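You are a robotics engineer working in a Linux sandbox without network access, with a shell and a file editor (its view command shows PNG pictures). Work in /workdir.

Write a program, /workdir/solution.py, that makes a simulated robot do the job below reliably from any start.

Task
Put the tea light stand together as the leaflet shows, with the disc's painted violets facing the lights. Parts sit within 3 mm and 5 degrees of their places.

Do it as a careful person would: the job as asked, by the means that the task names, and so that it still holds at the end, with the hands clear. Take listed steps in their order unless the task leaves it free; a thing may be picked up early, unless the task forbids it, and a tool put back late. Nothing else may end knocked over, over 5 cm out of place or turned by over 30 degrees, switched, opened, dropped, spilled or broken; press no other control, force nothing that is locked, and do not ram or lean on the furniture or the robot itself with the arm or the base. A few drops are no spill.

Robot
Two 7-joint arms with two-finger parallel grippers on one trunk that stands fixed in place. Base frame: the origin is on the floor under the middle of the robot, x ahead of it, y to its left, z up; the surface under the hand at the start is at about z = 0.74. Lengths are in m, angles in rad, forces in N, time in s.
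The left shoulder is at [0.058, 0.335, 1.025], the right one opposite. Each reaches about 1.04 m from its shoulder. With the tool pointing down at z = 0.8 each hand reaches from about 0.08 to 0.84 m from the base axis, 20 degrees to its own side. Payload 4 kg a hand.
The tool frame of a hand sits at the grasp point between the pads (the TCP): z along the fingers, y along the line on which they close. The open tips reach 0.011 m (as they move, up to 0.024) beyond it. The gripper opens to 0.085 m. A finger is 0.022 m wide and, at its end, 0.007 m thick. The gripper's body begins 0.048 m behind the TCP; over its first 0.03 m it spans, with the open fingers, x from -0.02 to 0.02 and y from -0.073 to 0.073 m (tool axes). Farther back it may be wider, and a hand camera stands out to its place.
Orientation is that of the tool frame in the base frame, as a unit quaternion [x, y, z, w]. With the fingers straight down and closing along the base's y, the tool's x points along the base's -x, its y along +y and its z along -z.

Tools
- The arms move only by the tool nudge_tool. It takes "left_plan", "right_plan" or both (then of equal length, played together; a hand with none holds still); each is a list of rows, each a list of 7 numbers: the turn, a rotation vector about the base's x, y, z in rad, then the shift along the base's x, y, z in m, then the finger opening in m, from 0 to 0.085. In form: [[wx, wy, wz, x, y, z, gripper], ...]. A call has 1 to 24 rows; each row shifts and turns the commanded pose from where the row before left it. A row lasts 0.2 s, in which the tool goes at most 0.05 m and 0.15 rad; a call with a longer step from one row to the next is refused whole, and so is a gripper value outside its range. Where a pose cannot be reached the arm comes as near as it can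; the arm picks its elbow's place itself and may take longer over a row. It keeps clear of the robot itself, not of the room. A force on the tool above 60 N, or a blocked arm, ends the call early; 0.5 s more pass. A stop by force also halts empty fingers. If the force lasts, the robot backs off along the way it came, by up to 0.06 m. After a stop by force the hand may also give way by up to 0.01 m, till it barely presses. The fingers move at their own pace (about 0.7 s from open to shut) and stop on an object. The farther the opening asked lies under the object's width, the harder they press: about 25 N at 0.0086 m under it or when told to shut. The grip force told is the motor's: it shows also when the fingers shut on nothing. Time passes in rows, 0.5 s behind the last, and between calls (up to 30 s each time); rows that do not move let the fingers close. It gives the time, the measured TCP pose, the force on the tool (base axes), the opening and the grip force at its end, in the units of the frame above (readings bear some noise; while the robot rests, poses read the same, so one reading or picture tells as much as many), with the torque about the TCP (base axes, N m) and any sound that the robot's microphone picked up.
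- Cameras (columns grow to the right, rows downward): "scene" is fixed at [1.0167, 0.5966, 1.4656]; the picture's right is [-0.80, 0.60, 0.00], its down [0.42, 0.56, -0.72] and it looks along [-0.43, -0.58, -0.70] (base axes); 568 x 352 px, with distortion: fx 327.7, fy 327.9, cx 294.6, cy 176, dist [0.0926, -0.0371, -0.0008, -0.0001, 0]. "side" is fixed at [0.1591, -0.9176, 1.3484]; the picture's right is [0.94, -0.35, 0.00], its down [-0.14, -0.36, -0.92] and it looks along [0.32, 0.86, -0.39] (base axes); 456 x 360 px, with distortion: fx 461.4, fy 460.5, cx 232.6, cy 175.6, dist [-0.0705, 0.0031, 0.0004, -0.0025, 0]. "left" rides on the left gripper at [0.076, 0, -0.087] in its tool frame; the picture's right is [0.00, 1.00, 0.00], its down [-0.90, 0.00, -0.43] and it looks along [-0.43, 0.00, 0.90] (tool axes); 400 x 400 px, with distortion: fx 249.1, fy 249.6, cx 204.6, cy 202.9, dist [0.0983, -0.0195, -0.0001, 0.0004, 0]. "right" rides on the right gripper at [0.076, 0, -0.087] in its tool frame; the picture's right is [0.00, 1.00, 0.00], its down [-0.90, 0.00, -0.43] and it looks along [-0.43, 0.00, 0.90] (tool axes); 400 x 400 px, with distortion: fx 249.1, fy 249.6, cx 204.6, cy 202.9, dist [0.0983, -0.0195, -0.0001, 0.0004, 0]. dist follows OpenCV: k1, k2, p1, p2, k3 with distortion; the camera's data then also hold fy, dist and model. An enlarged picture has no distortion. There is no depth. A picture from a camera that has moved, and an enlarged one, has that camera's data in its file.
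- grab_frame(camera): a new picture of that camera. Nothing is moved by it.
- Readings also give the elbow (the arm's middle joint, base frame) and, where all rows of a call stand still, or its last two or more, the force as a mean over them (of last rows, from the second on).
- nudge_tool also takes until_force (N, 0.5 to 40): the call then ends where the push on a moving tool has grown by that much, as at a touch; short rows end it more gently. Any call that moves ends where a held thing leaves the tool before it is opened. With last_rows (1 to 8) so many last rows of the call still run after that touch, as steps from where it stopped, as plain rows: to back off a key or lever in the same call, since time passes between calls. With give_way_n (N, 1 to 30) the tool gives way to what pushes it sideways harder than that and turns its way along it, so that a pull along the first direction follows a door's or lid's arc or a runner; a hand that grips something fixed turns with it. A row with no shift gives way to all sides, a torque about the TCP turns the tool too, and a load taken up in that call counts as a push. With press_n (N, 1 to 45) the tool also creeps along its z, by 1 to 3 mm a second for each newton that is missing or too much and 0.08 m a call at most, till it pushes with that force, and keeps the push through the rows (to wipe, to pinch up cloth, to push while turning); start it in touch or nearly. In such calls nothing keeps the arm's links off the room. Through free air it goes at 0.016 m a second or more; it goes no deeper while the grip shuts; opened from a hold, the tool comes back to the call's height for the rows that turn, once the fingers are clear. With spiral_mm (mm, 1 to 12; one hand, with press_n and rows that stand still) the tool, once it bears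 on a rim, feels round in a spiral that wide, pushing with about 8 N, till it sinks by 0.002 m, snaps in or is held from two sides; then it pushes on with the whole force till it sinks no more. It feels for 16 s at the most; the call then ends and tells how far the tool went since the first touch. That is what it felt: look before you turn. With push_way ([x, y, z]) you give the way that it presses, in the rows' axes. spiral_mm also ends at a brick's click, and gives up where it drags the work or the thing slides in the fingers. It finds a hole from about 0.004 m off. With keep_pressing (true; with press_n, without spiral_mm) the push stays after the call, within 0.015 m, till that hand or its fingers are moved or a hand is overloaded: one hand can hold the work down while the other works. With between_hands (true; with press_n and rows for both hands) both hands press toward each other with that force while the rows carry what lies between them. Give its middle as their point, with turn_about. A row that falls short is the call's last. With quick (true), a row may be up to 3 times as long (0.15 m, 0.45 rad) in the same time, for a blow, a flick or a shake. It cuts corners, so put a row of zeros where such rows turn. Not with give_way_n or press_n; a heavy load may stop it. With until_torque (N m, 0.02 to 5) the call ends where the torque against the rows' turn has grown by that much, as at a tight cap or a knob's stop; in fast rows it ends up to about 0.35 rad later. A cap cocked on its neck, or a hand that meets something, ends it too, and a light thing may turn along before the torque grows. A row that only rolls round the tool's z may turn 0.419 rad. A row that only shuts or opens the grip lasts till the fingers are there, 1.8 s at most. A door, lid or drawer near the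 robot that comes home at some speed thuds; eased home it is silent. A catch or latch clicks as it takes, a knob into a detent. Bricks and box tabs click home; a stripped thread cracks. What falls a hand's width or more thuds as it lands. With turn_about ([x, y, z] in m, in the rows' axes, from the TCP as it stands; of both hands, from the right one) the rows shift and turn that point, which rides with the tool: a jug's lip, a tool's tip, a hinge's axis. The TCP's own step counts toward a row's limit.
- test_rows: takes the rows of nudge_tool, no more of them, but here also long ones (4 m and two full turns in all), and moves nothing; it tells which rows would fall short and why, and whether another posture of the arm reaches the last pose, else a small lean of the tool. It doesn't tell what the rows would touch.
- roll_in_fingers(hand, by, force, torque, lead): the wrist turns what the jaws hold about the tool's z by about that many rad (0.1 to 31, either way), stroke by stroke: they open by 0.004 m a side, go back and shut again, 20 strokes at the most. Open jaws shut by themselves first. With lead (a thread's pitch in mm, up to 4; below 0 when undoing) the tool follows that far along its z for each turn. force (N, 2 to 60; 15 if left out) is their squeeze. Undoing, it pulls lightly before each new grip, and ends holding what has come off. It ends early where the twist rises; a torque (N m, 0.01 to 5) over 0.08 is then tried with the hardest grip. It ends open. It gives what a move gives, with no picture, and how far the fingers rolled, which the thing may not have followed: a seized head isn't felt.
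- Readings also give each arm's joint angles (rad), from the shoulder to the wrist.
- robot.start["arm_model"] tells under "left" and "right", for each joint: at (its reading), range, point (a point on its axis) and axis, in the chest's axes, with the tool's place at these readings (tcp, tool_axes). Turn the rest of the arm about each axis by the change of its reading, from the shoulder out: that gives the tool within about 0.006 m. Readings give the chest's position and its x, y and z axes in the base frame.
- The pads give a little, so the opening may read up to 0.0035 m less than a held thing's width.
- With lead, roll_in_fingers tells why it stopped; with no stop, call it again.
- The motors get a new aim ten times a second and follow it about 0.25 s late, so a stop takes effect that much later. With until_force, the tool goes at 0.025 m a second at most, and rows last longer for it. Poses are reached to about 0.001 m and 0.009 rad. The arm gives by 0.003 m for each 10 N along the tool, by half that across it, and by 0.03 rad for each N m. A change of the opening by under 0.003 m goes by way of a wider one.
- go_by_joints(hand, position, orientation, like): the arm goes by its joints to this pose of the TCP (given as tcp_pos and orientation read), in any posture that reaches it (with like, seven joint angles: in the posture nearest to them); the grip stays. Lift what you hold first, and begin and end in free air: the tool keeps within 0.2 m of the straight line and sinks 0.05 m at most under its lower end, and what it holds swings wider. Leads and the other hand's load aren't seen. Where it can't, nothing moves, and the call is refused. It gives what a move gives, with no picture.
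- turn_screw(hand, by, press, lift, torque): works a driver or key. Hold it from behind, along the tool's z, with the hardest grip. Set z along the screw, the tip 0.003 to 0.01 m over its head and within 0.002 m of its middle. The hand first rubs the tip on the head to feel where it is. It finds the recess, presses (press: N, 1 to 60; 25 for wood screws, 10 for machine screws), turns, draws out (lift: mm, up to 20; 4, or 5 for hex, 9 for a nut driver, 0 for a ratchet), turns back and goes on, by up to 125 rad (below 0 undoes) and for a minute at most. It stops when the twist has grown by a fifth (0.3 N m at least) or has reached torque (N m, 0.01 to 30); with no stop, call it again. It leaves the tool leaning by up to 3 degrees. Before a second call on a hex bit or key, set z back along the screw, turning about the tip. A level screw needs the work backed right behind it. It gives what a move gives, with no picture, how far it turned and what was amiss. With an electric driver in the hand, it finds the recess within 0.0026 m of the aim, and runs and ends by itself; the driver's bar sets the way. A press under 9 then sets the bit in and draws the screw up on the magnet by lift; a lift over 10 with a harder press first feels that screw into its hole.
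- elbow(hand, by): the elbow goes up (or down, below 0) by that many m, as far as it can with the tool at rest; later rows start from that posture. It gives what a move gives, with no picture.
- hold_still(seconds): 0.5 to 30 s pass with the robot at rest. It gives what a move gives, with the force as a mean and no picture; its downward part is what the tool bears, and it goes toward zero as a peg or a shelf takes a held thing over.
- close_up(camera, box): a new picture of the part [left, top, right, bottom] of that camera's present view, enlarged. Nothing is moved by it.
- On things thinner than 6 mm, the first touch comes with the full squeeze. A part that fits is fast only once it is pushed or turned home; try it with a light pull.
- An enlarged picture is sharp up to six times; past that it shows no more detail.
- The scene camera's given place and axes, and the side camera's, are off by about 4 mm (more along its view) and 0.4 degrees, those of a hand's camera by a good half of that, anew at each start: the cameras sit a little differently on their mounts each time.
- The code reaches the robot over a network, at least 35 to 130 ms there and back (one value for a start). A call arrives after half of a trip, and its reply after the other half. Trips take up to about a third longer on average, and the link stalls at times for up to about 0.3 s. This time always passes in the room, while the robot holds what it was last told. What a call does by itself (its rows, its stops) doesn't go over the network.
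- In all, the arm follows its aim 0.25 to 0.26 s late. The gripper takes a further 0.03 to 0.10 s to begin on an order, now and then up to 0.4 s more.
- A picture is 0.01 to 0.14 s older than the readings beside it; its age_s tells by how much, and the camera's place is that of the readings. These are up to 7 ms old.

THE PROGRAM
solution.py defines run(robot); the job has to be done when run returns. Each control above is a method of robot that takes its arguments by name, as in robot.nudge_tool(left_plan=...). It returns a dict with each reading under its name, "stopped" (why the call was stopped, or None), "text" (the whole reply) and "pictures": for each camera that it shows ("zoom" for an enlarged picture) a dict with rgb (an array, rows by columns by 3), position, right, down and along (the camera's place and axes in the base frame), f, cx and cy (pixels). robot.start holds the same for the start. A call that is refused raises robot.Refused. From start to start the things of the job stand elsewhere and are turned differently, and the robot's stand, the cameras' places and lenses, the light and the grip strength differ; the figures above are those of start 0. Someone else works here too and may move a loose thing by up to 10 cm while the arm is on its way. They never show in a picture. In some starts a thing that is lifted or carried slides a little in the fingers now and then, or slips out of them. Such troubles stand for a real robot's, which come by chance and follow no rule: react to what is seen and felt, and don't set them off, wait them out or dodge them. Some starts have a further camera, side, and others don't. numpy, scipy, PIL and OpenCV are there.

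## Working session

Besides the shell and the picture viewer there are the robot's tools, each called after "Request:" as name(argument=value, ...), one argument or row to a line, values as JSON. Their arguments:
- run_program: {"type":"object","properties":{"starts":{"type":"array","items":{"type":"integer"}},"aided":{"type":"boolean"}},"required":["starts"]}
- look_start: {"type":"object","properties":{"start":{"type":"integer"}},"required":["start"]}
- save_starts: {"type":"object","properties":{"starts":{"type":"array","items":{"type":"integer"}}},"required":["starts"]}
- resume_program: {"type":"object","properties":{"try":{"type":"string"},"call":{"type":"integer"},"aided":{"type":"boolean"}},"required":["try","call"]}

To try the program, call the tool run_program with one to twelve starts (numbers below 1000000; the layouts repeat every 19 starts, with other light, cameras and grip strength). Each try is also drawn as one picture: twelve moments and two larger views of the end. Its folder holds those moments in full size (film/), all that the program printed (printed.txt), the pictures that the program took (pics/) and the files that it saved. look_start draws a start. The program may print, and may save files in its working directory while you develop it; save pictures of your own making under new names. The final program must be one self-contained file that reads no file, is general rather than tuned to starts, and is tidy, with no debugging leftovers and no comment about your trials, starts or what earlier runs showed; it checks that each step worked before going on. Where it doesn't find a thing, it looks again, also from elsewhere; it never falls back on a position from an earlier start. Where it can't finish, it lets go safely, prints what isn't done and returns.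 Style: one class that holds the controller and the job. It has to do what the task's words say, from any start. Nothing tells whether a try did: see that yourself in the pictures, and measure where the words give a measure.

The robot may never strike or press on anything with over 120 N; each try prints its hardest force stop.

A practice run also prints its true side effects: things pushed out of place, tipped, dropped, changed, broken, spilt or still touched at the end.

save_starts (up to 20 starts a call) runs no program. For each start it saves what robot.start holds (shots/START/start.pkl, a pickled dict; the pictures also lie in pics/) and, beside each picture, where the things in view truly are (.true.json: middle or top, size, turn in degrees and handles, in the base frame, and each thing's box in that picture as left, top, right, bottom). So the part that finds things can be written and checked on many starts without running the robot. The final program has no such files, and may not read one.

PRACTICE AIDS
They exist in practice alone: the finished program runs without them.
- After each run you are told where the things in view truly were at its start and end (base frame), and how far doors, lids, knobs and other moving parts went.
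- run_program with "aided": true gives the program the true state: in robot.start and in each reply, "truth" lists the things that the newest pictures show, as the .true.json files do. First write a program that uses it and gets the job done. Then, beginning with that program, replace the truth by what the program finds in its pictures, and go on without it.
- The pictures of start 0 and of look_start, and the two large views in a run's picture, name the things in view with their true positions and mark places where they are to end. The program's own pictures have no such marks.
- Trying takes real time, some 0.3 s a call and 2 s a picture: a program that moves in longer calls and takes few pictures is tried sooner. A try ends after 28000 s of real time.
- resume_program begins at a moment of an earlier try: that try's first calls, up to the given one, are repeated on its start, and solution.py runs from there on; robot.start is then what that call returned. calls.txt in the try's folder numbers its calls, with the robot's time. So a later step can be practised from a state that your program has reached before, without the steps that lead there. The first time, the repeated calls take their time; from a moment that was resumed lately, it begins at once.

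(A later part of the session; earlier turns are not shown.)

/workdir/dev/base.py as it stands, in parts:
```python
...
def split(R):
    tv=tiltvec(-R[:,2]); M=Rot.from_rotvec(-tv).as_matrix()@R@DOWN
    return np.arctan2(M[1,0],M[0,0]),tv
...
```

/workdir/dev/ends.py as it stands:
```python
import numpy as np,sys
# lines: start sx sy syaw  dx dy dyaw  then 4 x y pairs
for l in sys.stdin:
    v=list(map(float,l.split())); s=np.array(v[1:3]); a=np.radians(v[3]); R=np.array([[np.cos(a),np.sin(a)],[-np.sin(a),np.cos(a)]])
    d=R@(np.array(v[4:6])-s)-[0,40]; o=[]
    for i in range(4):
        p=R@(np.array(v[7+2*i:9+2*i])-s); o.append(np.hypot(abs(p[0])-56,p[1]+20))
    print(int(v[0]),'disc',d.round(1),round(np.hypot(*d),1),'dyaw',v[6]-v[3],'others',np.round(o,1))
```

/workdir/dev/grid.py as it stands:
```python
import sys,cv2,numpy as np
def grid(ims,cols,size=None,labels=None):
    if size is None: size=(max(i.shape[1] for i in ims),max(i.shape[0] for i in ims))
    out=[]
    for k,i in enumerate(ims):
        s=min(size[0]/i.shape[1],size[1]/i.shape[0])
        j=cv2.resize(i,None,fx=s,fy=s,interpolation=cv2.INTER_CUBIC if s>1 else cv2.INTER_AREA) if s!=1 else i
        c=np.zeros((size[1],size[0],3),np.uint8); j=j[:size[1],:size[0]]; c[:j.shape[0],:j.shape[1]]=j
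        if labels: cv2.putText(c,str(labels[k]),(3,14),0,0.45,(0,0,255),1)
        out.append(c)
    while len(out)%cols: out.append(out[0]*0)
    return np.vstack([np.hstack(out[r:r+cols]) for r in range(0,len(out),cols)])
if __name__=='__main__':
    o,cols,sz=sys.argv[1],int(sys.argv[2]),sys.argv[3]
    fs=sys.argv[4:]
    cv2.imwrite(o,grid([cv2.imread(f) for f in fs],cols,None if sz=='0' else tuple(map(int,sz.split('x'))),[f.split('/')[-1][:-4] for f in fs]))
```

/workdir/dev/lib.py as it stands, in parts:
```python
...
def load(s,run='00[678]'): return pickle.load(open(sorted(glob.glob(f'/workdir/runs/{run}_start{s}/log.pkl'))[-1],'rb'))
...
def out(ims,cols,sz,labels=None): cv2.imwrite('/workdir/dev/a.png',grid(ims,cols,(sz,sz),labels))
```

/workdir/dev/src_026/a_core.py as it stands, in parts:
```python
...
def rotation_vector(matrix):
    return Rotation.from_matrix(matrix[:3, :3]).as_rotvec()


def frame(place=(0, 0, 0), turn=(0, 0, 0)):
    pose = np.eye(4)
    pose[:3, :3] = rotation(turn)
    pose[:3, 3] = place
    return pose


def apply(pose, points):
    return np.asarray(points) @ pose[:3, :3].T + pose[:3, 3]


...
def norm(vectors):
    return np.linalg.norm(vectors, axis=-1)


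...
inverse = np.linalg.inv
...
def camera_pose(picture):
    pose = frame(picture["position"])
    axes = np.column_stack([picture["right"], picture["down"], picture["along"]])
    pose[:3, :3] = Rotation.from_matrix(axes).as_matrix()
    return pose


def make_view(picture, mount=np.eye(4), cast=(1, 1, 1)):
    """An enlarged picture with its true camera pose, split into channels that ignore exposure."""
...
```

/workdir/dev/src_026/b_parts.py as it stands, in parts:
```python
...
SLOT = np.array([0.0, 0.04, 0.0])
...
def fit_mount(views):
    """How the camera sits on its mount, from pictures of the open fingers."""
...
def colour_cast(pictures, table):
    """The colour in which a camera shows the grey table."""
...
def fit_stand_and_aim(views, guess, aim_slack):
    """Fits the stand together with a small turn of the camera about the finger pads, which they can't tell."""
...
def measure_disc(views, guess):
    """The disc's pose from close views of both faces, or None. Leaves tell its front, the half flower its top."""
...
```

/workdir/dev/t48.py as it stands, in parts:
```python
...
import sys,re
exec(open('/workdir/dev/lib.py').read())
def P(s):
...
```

```bash
cd /workdir && cat > dev/t49.py <<'E'
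# disc error from the last close-ups of a final-build run: stdin lines "run_start sx sy syaw"
import sys,json
exec(open('/workdir/dev/lib.py').read())
ims=[];labs=[]
for l in sys.stdin:
    n,sx,sy,a=l.split()[:4]; P=[]
    for f in sorted(glob.glob(f'/workdir/runs/{sys.argv[1]}_start{n}/pics/*_zoom.json'),key=lambda f:int(f.split('/')[-1].split('_')[0])):
        p=json.load(open(f)); p['rgb']=cv2.imread(f[:-4]+'png')[:,:,::-1]; P.append(p)
    fing=[(p,q) for p,q in zip(P[:40],P[1:]) if p['cy']<0 and q['cy']<0 and p['cx']>400 and q['cx']<0]
    best=None
    for pq in fing:
        mount,sup=fit_mount([make_view(p) for p in pq]); i=P.index(pq[0]) if 0 else [k for k,p in enumerate(P) if p is pq[0]][0]
        cast=colour_cast([p for p in P[max(i-6,0):i] if p['cy']>0],.74); v=[make_view(p,mount,cast) for p in P[-4:]]
        st,aim,s=fit_stand_and_aim(v[1::2],frame([float(sx)/1e3,float(sy)/1e3,.77],np.radians(float(a))*Z),.004)
        if pq[0]['position'][1]>0.05: s+=.1
        if best is None or s>best[0]: best=s,st,[make_view(p,mount@aim,cast) for p in P[-4::2]]
    s,st,v=best; goal=st@frame(SLOT+.041*Z); d=measure_disc(v,goal)
    if d is None: print(n,'no disc'); continue
    e=inverse(goal)@d; print(n,f'{(1e3*e[:3,3]).round(1)} |{1e3*norm(e[:3,3]):.1f} mm| turn {np.degrees(rotation_vector(e)).round(1)} support {s:.2f}')
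    k=-3 if apply(inverse(st),P[-3]['position'])[1]<apply(inverse(st),P[-1]['position'])[1] else -1
    ims.append(P[k]['rgb'][:,:,::-1].copy()); labs.append(n)
out(ims,4,300,labs)
E
python3 dev/t49.py 026 <<'E'
244 626 49 16
245 522 37 -33
246 552 152 -84
247 660 168 -140
248 465 69 174
249 511 198 -50
250 545 122 -100
251 592 189 9
252 453 158 -34
253 560 55 148
254 535 119 -66
255 485 114 160
E
```

```text
244 [ 2.1 -0.5  0.9] |2.3 mm| turn [-0.1 -0.  -0.1] support 0.49
245 [ 2.5 -0.4  0.3] |2.6 mm| turn [ 0.4 -0.  -0.3] support 0.50
246 [-2.4  0.8  0.6] |2.6 mm| turn [-0.1  0.  -0.6] support 0.49
247 [-2.3 -0.1  0.2] |2.3 mm| turn [ 0.1 -0.   0.3] support 0.50
248 [2.3 0.  0.7] |2.4 mm| turn [ 0.6 -0.  -0.1] support 0.48
249 [0.  0.  1.9] |1.9 mm| turn [ 0.1 -0.  -0.1] support 0.46
250 [-1.  -0.4  0.9] |1.4 mm| turn [-1.3 -0.  -0. ] support 0.44
251 [-2.  -0.8  1. ] |2.4 mm| turn [ 0.1  0.  -0.1] support 0.48
252 [2.3 0.2 1.2] |2.6 mm| turn [-0.4  0.  -0.3] support 0.52
253 [2.6 0.5 0.4] |2.6 mm| turn [-0.3 -0.   0.2] support 0.52
254 [-2.5  0.4  0.7] |2.6 mm| turn [ 0.3 -0.  -0.3] support 0.50
255 [-2.5  0.4  0.6] |2.6 mm| turn [ 0.5 -0.  -0.3] support 0.56
```

View /workdir/dev/a.png

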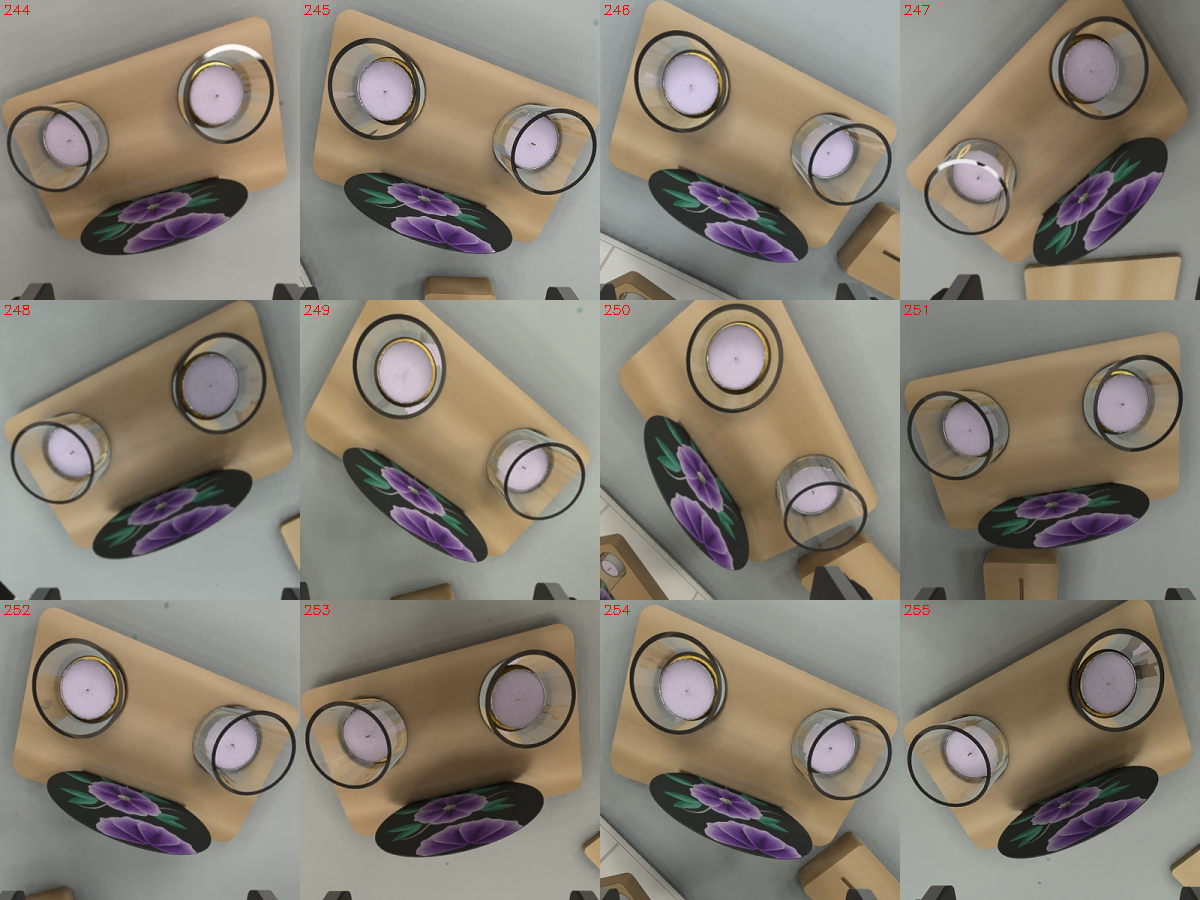

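```bash
cd /workdir; python3 -c "print([s%19 for s in [380009,380010,380011,380012,380013,380014,380015,760016,570018,190002,950007,95004]])"
```

```text
[9, 10, 11, 12, 13, 14, 15, 16, 18, 2, 7, 4]
```

Request:
run_program(
  starts=[380009,380010,380011,380012,380013,380014,380015,760016,570018,190002,950007,95004],
)

```text
start 380009: the program ran to its end; ended at 326 s after 227 calls; force stops 0; side effects: none; picture: runs/027_start380009/film.png
truly, at the start (base frame, m): tea light stand middle [0.57, 0.037, 0.755], turned -75.0 degrees; finished violet disc middle [0.55, 0.253, 0.81], turned -72.0 degrees; tea light middle [0.483, -0.248, 0.76], turned 106.0 degrees; glass chimney middle [0.471, -0.324, 0.772], turned -118.0 degrees; tea light middle [0.365, -0.066, 0.751], turned -34.0 degrees; glass chimney middle [0.395, -0.179, 0.772], turned -99.0 degrees; violet disc holder middle [0.552, 0.254, 0.756], turned -72.0 degrees; tea light board middle [0.563, -0.2, 0.744], turned -90.0 degrees; tea light leaflet middle [0.795, 0.016, 0.873], turned -84.0 degrees
truly, at the end (base frame, m): tea light stand middle [0.569, 0.037, 0.755], turned -75.0 degrees; finished violet disc middle [0.608, 0.047, 0.811], turned -75.0 degrees; tea light middle [0.536, 0.086, 0.769], turned 87.0 degrees; glass chimney middle [0.536, 0.086, 0.79], turned -77.0 degrees; tea light middle [0.565, -0.023, 0.769], turned -23.0 degrees; glass chimney middle [0.564, -0.023, 0.79], turned -88.0 degrees; brush box middle [0.52, -0.723, 0.75], turned 1.0 degrees; red tub middle [0.496, -0.796, 0.758], turned -87.0 degrees; violet disc holder middle [0.552, 0.254, 0.756], turned -72.0 degrees
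The stand is assembled.

start 380010: the program ran to its end; ended at 353 s after 248 calls; force stops 0; side effects: none; picture: runs/027_start380010/film.png
truly, at the start (base frame, m): tea light stand middle [0.606, 0.171, 0.755], turned -178.0 degrees; finished violet disc middle [0.672, 0.401, 0.81], turned -92.0 degrees; tea light middle [0.617, 0.025, 0.757], turned -97.0 degrees; glass chimney middle [0.711, 0.001, 0.781], turned 20.0 degrees; tea light middle [0.62, -0.058, 0.757], turned 145.0 degrees; glass chimney middle [0.745, -0.148, 0.779], turned -158.0 degrees; tea light board middle [0.715, -0.044, 0.744], turned -88.0 degrees; violet disc holder middle [0.674, 0.401, 0.756], turned -92.0 degrees
truly, at the end (base frame, m): tea light stand middle [0.606, 0.171, 0.755], turned -177.0 degrees; finished violet disc middle [0.61, 0.13, 0.811], turned -177.0 degrees; tea light middle [0.662, 0.193, 0.769], turned -49.0 degrees; glass chimney middle [0.662, 0.194, 0.79], turned -27.0 degrees; tea light middle [0.55, 0.188, 0.769], turned -134.0 degrees; glass chimney middle [0.549, 0.187, 0.79], turned -118.0 degrees; red tub middle [0.646, -0.646, 0.758], turned -87.0 degrees; brush box middle [0.67, -0.573, 0.75], turned 1.0 degrees; violet disc holder middle [0.672, 0.401, 0.756], turned -92.0 degrees
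The stand is assembled.

start 380011: the program ran to its end; ended at 410 s after 279 calls; force stops 0; side effects: none; picture: runs/027_start380011/film.png
truly, at the start (base frame, m): tea light stand middle [0.559, 0.071, 0.755], turned -95.0 degrees; finished violet disc middle [0.526, 0.288, 0.81], turned -76.0 degrees; tea light middle [0.631, -0.104, 0.76], turned -42.0 degrees; glass chimney middle [0.397, 0.12, 0.772], turned 10.0 degrees; tea light middle [0.432, -0.017, 0.751], turned 166.0 degrees; glass chimney middle [0.581, -0.182, 0.781], turned 103.0 degrees; tea light board middle [0.563, -0.15, 0.744], turned -90.0 degrees; violet disc holder middle [0.529, 0.289, 0.756], turned -76.0 degrees; tea light leaflet middle [0.8, 0.145, 0.873], turned -96.0 degrees
truly, at the end (base frame, m): tea light stand middle [0.559, 0.071, 0.755], turned -95.0 degrees; finished violet disc middle [0.599, 0.07, 0.811], turned -95.0 degrees; tea light middle [0.533, 0.017, 0.769], turned -6.0 degrees; glass chimney middle [0.544, 0.128, 0.79], turned 30.0 degrees; tea light middle [0.544, 0.13, 0.769], turned -172.0 degrees; glass chimney middle [0.533, 0.018, 0.79], turned 123.0 degrees; brush box middle [0.52, -0.673, 0.75], turned 1.0 degrees; red tub middle [0.496, -0.746, 0.758], turned -87.0 degrees; violet disc holder middle [0.529, 0.289, 0.756], turned -76.0 degrees
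Setback: the tea light has been moved.
The stand is assembled.

start 380012: the program ran to its end; ended at 367 s after 245 calls; force stops 0; side effects: none; picture: runs/027_start380012/film.png
truly, at the start (base frame, m): tea light stand middle [0.597, 0.084, 0.755], turned -139.0 degrees; finished violet disc middle [0.636, 0.3, 0.81], turned -81.0 degrees; tea light middle [0.699, -0.281, 0.751], turned -72.0 degrees; glass chimney middle [0.618, -0.266, 0.777], turned -11.0 degrees; tea light middle [0.484, -0.122, 0.751], turned 169.0 degrees; glass chimney middle [0.789, -0.179, 0.772], turned 129.0 degrees; tea light board middle [0.663, -0.15, 0.744], turned -90.0 degrees; violet disc holder middle [0.638, 0.301, 0.756], turned -81.0 degrees; tea light leaflet middle [0.842, 0.194, 0.873], turned -93.0 degrees
truly, at the end (base frame, m): tea light stand middle [0.597, 0.084, 0.755], turned -139.0 degrees; finished violet disc middle [0.626, 0.056, 0.811], turned -139.0 degrees; tea light middle [0.541, 0.063, 0.769], turned -151.0 degrees; glass chimney middle [0.541, 0.063, 0.79], turned 31.0 degrees; tea light middle [0.626, 0.137, 0.769], turned -165.0 degrees; glass chimney middle [0.626, 0.137, 0.79], turned 155.0 degrees; brush box middle [0.62, -0.673, 0.75], turned 1.0 degrees; red tub middle [0.596, -0.746, 0.758], turned -87.0 degrees; violet disc holder middle [0.638, 0.301, 0.756], turned -81.0 degrees
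The stand is assembled.

start 380013: the program ran to its end; ended at 335 s after 236 calls; force stops 0; side effects: none; picture: runs/027_start380013/film.png
truly, at the start (base frame, m): tea light stand middle [0.528, 0.238, 0.755], turned -160.0 degrees; finished violet disc middle [0.58, 0.413, 0.81], turned -82.0 degrees; tea light middle [0.864, -0.135, 0.751], turned 161.0 degrees; glass chimney middle [0.442, 0.076, 0.772], turned 73.0 degrees; tea light middle [0.613, 0.003, 0.76], turned -179.0 degrees; glass chimney middle [0.48, -0.06, 0.772], turned 15.0 degrees; violet disc holder middle [0.583, 0.414, 0.756], turned -82.0 degrees; tea light board middle [0.613, -0.05, 0.744], turned -90.0 degrees; tea light leaflet middle [0.843, 0.198, 0.873], turned -98.0 degrees
truly, at the end (base frame, m): tea light stand middle [0.528, 0.238, 0.755], turned -160.0 degrees; finished violet disc middle [0.544, 0.202, 0.811], turned -159.0 degrees; tea light middle [0.467, 0.238, 0.769], turned 141.0 degrees; glass chimney middle [0.574, 0.276, 0.79], turned 97.0 degrees; tea light middle [0.574, 0.277, 0.769], turned -155.0 degrees; glass chimney middle [0.469, 0.237, 0.79], turned 39.0 degrees; red tub middle [0.546, -0.647, 0.758], turned -87.0 degrees; brush box middle [0.57, -0.573, 0.75], turned 1.0 degrees; violet disc holder middle [0.584, 0.414, 0.756], turned -82.0 degrees
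The stand is assembled.

start 380014: the program ran to its end; ended at 369 s after 256 calls; force stops 0; side effects: none; picture: runs/027_start380014/film.png
truly, at the start (base frame, m): tea light stand middle [0.601, 0.164, 0.755], turned -87.0 degrees; finished violet disc middle [0.585, 0.362, 0.81], turned -87.0 degrees; tea light middle [0.457, 0.159, 0.751], turned 23.0 degrees; glass chimney middle [0.595, -0.044, 0.781], turned -101.0 degrees; tea light middle [0.616, -0.149, 0.76], turned -111.0 degrees; glass chimney middle [0.388, -0.079, 0.772], turned 82.0 degrees; violet disc holder middle [0.587, 0.362, 0.756], turned -87.0 degrees; tea light board middle [0.613, -0.1, 0.744], turned -90.0 degrees; tea light leaflet middle [0.827, 0.147, 0.873], turned -92.0 degrees
truly, at the end (base frame, m): tea light stand middle [0.601, 0.164, 0.755], turned -87.0 degrees; finished violet disc middle [0.642, 0.168, 0.811], turned -87.0 degrees; tea light middle [0.579, 0.218, 0.769], turned 41.0 degrees; glass chimney middle [0.579, 0.218, 0.79], turned -84.0 degrees; tea light middle [0.584, 0.107, 0.769], turned -93.0 degrees; glass chimney middle [0.584, 0.106, 0.79], turned 115.0 degrees; brush box middle [0.57, -0.623, 0.75], turned 1.0 degrees; red tub middle [0.546, -0.697, 0.758], turned -87.0 degrees; violet disc holder middle [0.587, 0.362, 0.756], turned -87.0 degrees
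The stand is assembled.

start 380015: the program ran to its end; ended at 362 s after 239 calls; force stops 0; side effects: none; picture: runs/027_start380015/film.png
truly, at the start (base frame, m): tea light stand middle [0.627, 0.177, 0.755], turned 79.0 degrees; finished violet disc middle [0.655, 0.365, 0.81], turned -90.0 degrees; tea light middle [0.684, -0.265, 0.751], turned -134.0 degrees; glass chimney middle [0.681, -0.126, 0.781], turned 150.0 degrees; tea light middle [0.489, -0.099, 0.751], turned -75.0 degrees; glass chimney middle [0.523, 0.016, 0.772], turned 64.0 degrees; violet disc holder middle [0.658, 0.365, 0.756], turned -90.0 degrees; tea light board middle [0.663, -0.1, 0.744], turned -90.0 degrees; tea light leaflet middle [0.902, 0.188, 0.873], turned -92.0 degrees
truly, at the end (base frame, m): tea light stand middle [0.627, 0.177, 0.755], turned 79.0 degrees; finished violet disc middle [0.587, 0.182, 0.811], turned 79.0 degrees; tea light middle [0.636, 0.117, 0.769], turned -86.0 degrees; glass chimney middle [0.636, 0.117, 0.79], turned -178.0 degrees; tea light middle [0.657, 0.227, 0.769], turned -28.0 degrees; glass chimney middle [0.658, 0.227, 0.79], turned 79.0 degrees; brush box middle [0.62, -0.623, 0.75], turned 1.0 degrees; red tub middle [0.596, -0.696, 0.758], turned -87.0 degrees; violet disc holder middle [0.657, 0.365, 0.756], turned -90.0 degrees
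The stand is assembled.

start 760016: the program ran to its end; ended at 368 s after 263 calls; force stops 0; side effects: none; picture: runs/027_start760016/film.png
truly, at the start (base frame, m): tea light stand middle [0.626, 0.049, 0.755], turned 16.0 degrees; finished violet disc middle [0.677, 0.291, 0.81], turned -63.0 degrees; tea light middle [0.57, 0.174, 0.751], turned -9.0 degrees; glass chimney middle [0.554, -0.095, 0.772], turned 153.0 degrees; tea light middle [0.684, -0.31, 0.751], turned 79.0 degrees; glass chimney middle [0.499, -0.182, 0.772], turned 116.0 degrees; violet disc holder middle [0.679, 0.292, 0.756], turned -63.0 degrees; tea light board middle [0.699, -0.155, 0.744], turned -90.0 degrees
truly, at the end (base frame, m): tea light stand middle [0.626, 0.049, 0.755], turned 16.0 degrees; finished violet disc middle [0.613, 0.087, 0.811], turned 16.0 degrees; tea light middle [0.685, 0.045, 0.769], turned -6.0 degrees; glass chimney middle [0.578, 0.015, 0.79], turned 156.0 degrees; tea light middle [0.578, 0.014, 0.769], turned 95.0 degrees; glass chimney middle [0.686, 0.047, 0.79], turned 150.0 degrees; brush box middle [0.67, -0.673, 0.75], turned 1.0 degrees; red tub middle [0.646, -0.746, 0.758], turned -87.0 degrees
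The stand is assembled.

start 570018: the program ran to its end; ended at 422 s after 300 calls; force stops 0; side effects: none; picture: runs/027_start570018/film.png
truly, at the start (base frame, m): tea light stand middle [0.552, 0.153, 0.755], turned -84.0 degrees; finished violet disc middle [0.573, 0.352, 0.81], turned -90.0 degrees; tea light middle [0.56, -0.003, 0.758], turned -34.0 degrees; glass chimney middle [0.397, 0.152, 0.772], turned 125.0 degrees; tea light middle [0.691, -0.254, 0.751], turned -59.0 degrees; glass chimney middle [0.391, 0.003, 0.772], turned -92.0 degrees; violet disc holder middle [0.575, 0.352, 0.756], turned -90.0 degrees; tea light board middle [0.563, -0.1, 0.744], turned -90.0 degrees; tea light leaflet middle [0.796, 0.155, 0.873], turned -91.0 degrees
truly, at the end (base frame, m): tea light stand middle [0.553, 0.153, 0.755], turned -84.0 degrees; finished violet disc middle [0.592, 0.159, 0.811], turned -84.0 degrees; tea light middle [0.527, 0.207, 0.769], turned -101.0 degrees; glass chimney middle [0.528, 0.206, 0.79], turned 143.0 degrees; tea light middle [0.538, 0.095, 0.769], turned -32.0 degrees; glass chimney middle [0.538, 0.095, 0.79], turned -70.0 degrees; brush box middle [0.52, -0.623, 0.75], turned 1.0 degrees; red tub middle [0.496, -0.696, 0.758], turned -87.0 degrees; violet disc holder middle [0.573, 0.352, 0.756], turned -90.0 degrees
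Setback: the chimney has been moved.
The stand is assembled.

start 190002: the program ran to its end; ended at 425 s after 285 calls; force stops 0; side effects: none; picture: runs/027_start190002/film.png
truly, at the start (base frame, m): tea light stand middle [0.512, 0.199, 0.755], turned -50.0 degrees; finished violet disc middle [0.571, 0.412, 0.81], turned -87.0 degrees; tea light middle [0.472, 0.026, 0.758], turned 19.0 degrees; glass chimney middle [0.618, -0.156, 0.778], turned -75.0 degrees; tea light middle [0.579, -0.232, 0.751], turned 36.0 degrees; glass chimney middle [0.401, -0.018, 0.772], turned -35.0 degrees; violet disc holder middle [0.574, 0.412, 0.756], turned -87.0 degrees; tea light board middle [0.563, -0.05, 0.744], turned -90.0 degrees; tea light leaflet middle [0.794, 0.143, 0.873], turned -90.0 degrees
truly, at the end (base frame, m): tea light stand middle [0.511, 0.199, 0.755], turned -50.0 degrees; finished violet disc middle [0.541, 0.226, 0.811], turned -50.0 degrees; tea light middle [0.46, 0.23, 0.769], turned 178.0 degrees; glass chimney middle [0.46, 0.23, 0.79], turned 23.0 degrees; tea light middle [0.531, 0.143, 0.769], turned 26.0 degrees; glass chimney middle [0.531, 0.142, 0.79], turned -7.0 degrees; red tub middle [0.496, -0.647, 0.758], turned -87.0 degrees; brush box middle [0.52, -0.573, 0.75], turned 1.0 degrees; violet disc holder middle [0.574, 0.412, 0.756], turned -87.0 degrees
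Setback: the chimney isn't where it was.
The stand is assembled.

start 950007: the program ran to its end; ended at 348 s after 235 calls; force stops 0; side effects: none; picture: runs/027_start950007/film.png
truly, at the start (base frame, m): tea light stand middle [0.535, 0.119, 0.755], turned -66.0 degrees; finished violet disc middle [0.555, 0.315, 0.81], turned -90.0 degrees; tea light middle [0.461, -0.066, 0.755], turned -150.0 degrees; glass chimney middle [0.649, -0.227, 0.779], turned 165.0 degrees; tea light middle [0.566, -0.302, 0.751], turned 121.0 degrees; glass chimney middle [0.46, -0.183, 0.778], turned -168.0 degrees; tea light board middle [0.563, -0.15, 0.744], turned -90.0 degrees; violet disc holder middle [0.558, 0.315, 0.756], turned -90.0 degrees; tea light leaflet middle [0.791, 0.152, 0.873], turned -98.0 degrees
truly, at the end (base frame, m): tea light stand middle [0.535, 0.119, 0.755], turned -66.0 degrees; finished violet disc middle [0.571, 0.137, 0.811], turned -66.0 degrees; tea light middle [0.494, 0.161, 0.769], turned -112.0 degrees; glass chimney middle [0.494, 0.162, 0.79], turned -142.0 degrees; tea light middle [0.539, 0.06, 0.769], turned 160.0 degrees; glass chimney middle [0.539, 0.06, 0.79], turned -129.0 degrees; brush box middle [0.52, -0.673, 0.75], turned 1.0 degrees; red tub middle [0.496, -0.746, 0.758], turned -87.0 degrees; violet disc holder middle [0.558, 0.315, 0.756], turned -90.0 degrees
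The stand is assembled.

start 95004: the program ran to its end; ended at 393 s after 278 calls; force stops 0; side effects: none; picture: runs/027_start95004/film.png
truly, at the start (base frame, m): tea light stand middle [0.592, 0.188, 0.755], turned 9.0 degrees; finished violet disc middle [0.621, 0.36, 0.81], turned -92.0 degrees; tea light middle [0.675, -0.17, 0.76], turned 151.0 degrees; glass chimney middle [0.641, -0.085, 0.781], turned -118.0 degrees; tea light middle [0.506, -0.195, 0.758], turned 140.0 degrees; glass chimney middle [0.432, -0.049, 0.772], turned 92.0 degrees; violet disc holder middle [0.623, 0.359, 0.756], turned -92.0 degrees; tea light board middle [0.584, -0.108, 0.744], turned -81.0 degrees; tea light leaflet middle [0.851, 0.128, 0.873], turned -92.0 degrees
truly, at the end (base frame, m): tea light stand middle [0.592, 0.188, 0.755], turned 9.0 degrees; finished violet disc middle [0.583, 0.228, 0.811], turned 9.0 degrees; tea light middle [0.539, 0.159, 0.769], turned 178.0 degrees; glass chimney middle [0.541, 0.159, 0.79], turned -102.0 degrees; tea light middle [0.651, 0.178, 0.769], turned -145.0 degrees; glass chimney middle [0.65, 0.177, 0.79], turned 118.0 degrees; brush box middle [0.57, -0.623, 0.75], turned 1.0 degrees; red tub middle [0.546, -0.696, 0.758], turned -87.0 degrees; violet disc holder middle [0.623, 0.359, 0.756], turned -92.0 degrees
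Setback: the chimney isn't where it was.
The stand is assembled.
```

```bash
cd /workdir && cmp solution.py runs/027_start95004/solution.py && cmp solution.py runs/026_start244/solution.py && echo "solution.py = tested file"
cat > /tmp/ends027.txt <<'E'
380009 569 37 -75 608 47 -75 536 86 536 86 565 -23 564 -23
380010 606 171 -177 610 130 -177 662 193 662 194 550 188 549 187
380011 559 71 -95 599 70 -95 533 17 544 128 544 130 533 18
380012 597 84 -139 626 56 -139 541 63 541 63 626 137 626 137
380013 528 238 -160 544 202 -159 467 238 574 276 574 277 469 237
380014 601 164 -87 642 168 -87 579 218 579 218 584 107 584 106
380015 627 177 79 587 182 79 636 117 636 117 657 227 658 227
760016 626 49 16 613 87 16 685 45 578 15 578 14 686 47
570018 553 153 -84 592 159 -84 527 207 528 206 538 95 538 95
190002 511 199 -50 541 226 -50 460 230 460 230 531 143 531 142
950007 535 119 -66 571 137 -66 494 161 494 162 539 60 539 60
95004 592 188 9 583 228 9 539 159 541 159 651 178 650 177
E
python3 dev/ends.py < /tmp/ends027.txt; python3 dev/t49.py 027 < /tmp/ends027.txt; grep -H Setback runs/02[67]_*/printed.txt
```

```text
solution.py = tested file
380009 disc [0.4 0.3] 0.5 dyaw 0.0 others [0.8 0.8 1.1 0.8]
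380010 disc [-1.8  1.2] 2.2 dyaw 0.0 others [1.4 1.1 1.  1. ]
380011 disc [-2.5 -0.1] 2.5 dyaw 0.0 others [1.2 0.5 1.5 1.6]
380012 disc [-3.5  0.2] 3.5 dyaw 0.0 others [0.9 0.9 1.2 1.2]
380013 disc [-2.7 -0.7] 2.8 dyaw 1.0 others [1.6 0.2 1.1 0.8]
380014 disc [-1.8  1.2] 2.2 dyaw 0.0 others [1.3 1.3 0.1 1. ]
380015 disc [-2.7  0.2] 2.7 dyaw 0.0 others [1.2 1.2 1.2 1.3]
760016 disc [-2.   0.1] 2.0 dyaw 0.0 others [0.4 0.7 0.5 1.9]
570018 disc [-1.9 -0.6] 2.0 dyaw 0.0 others [0.5 1.  1.  1. ]
190002 disc [-1.4  0.3] 1.4 dyaw 0.0 others [1.  1.  0.7 1.4]
950007 disc [-1.8  0.2] 1.8 dyaw 0.0 others [1.  0.1 0.6 0.6]
95004 disc [-2.6  0.9] 2.8 dyaw 0.0 others [1.  1.3 1.1 0.4]
380009 [-0.   0.6  1.1] |1.3 mm| turn [ 0.  -0.  -0.1] support 0.47
380010 [-2.3  0.9  0.5] |2.5 mm| turn [ 0.6 -0.  -0. ] support 0.49
380011 [-2.  -0.4  1. ] |2.3 mm| turn [-0.3  0.  -0.2] support 0.42
380012 [-2.1  0.   0.5] |2.1 mm| turn [-0.5 -0.  -0.3] support 0.56
380013 [-2.2 -0.5  0.3] |2.2 mm| turn [ 0.  -0.   0.1] support 0.54
380014 [-2.5  0.8  0.5] |2.7 mm| turn [ 0.1 -0.  -0.1] support 0.50
380015 [-2.7  0.2  1.5] |3.1 mm| turn [ 0.3 -0.  -0.6] support 0.46
760016 [-1.9 -0.5  1.1] |2.3 mm| turn [ 0.2  0.  -0. ] support 0.48
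570018 [-2.4  0.5  0.7] |2.5 mm| turn [ 0.7 -0.  -0.3] support 0.44
190002 [-2.4  0.4  0.9] |2.6 mm| turn [ 0.2  0.  -0.2] support 0.48
950007 [-2.4 -0.2  0.6] |2.5 mm| turn [-0.1 -0.  -0. ] support 0.47
95004 [-2.4 -0.1  0.5] |2.4 mm| turn [-0.  -0.  -0.2] support 0.52
runs/026_start245/printed.txt:Setback: the tea light has been moved.
runs/026_start247/printed.txt:Setback: the tea light has been moved.
runs/027_start190002/printed.txt:Setback: the chimney isn't where it was.
runs/027_start380011/printed.txt:Setback: the tea light has been moved.
runs/027_start570018/printed.txt:Setback: the chimney has been moved.
runs/027_start95004/printed.txt:Setback: the chimney isn't where it was.
```

View /workdir/dev/a.png

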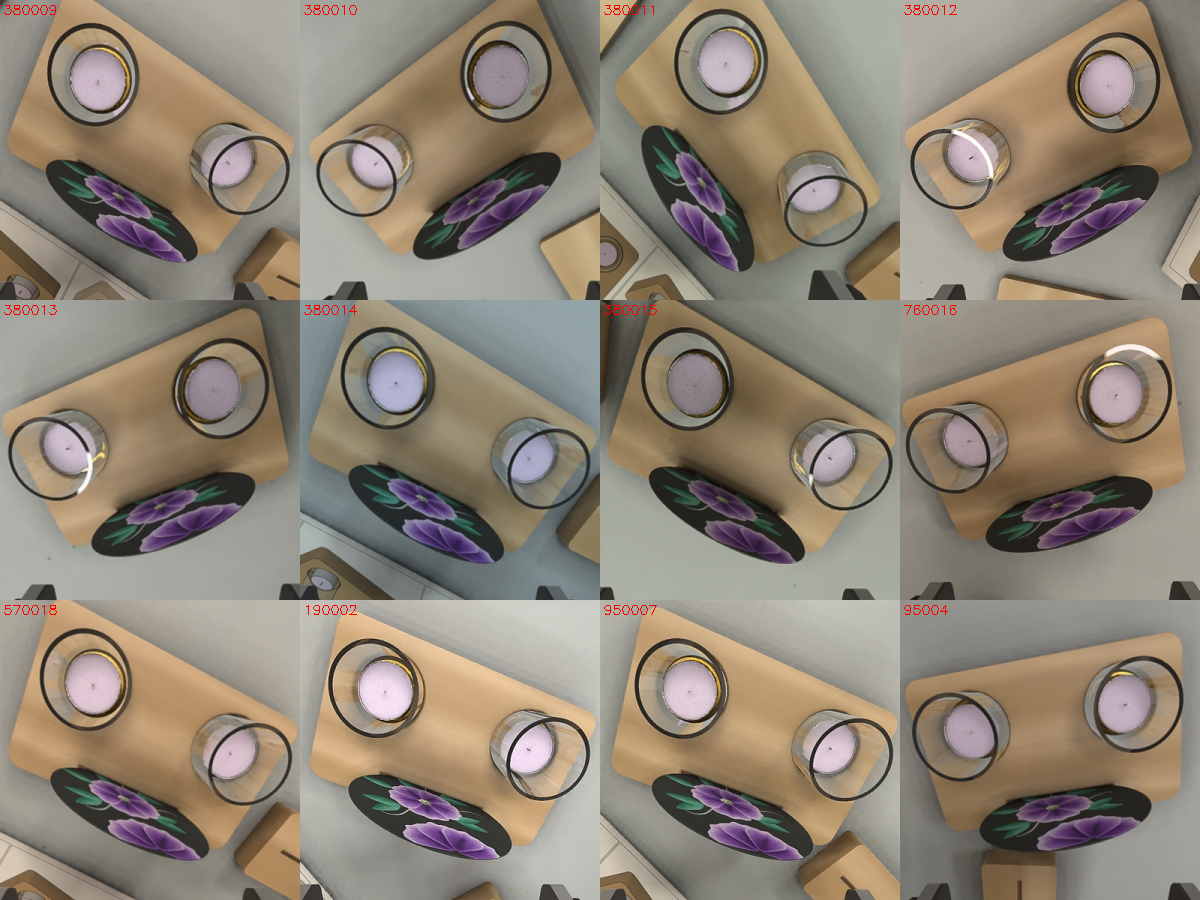

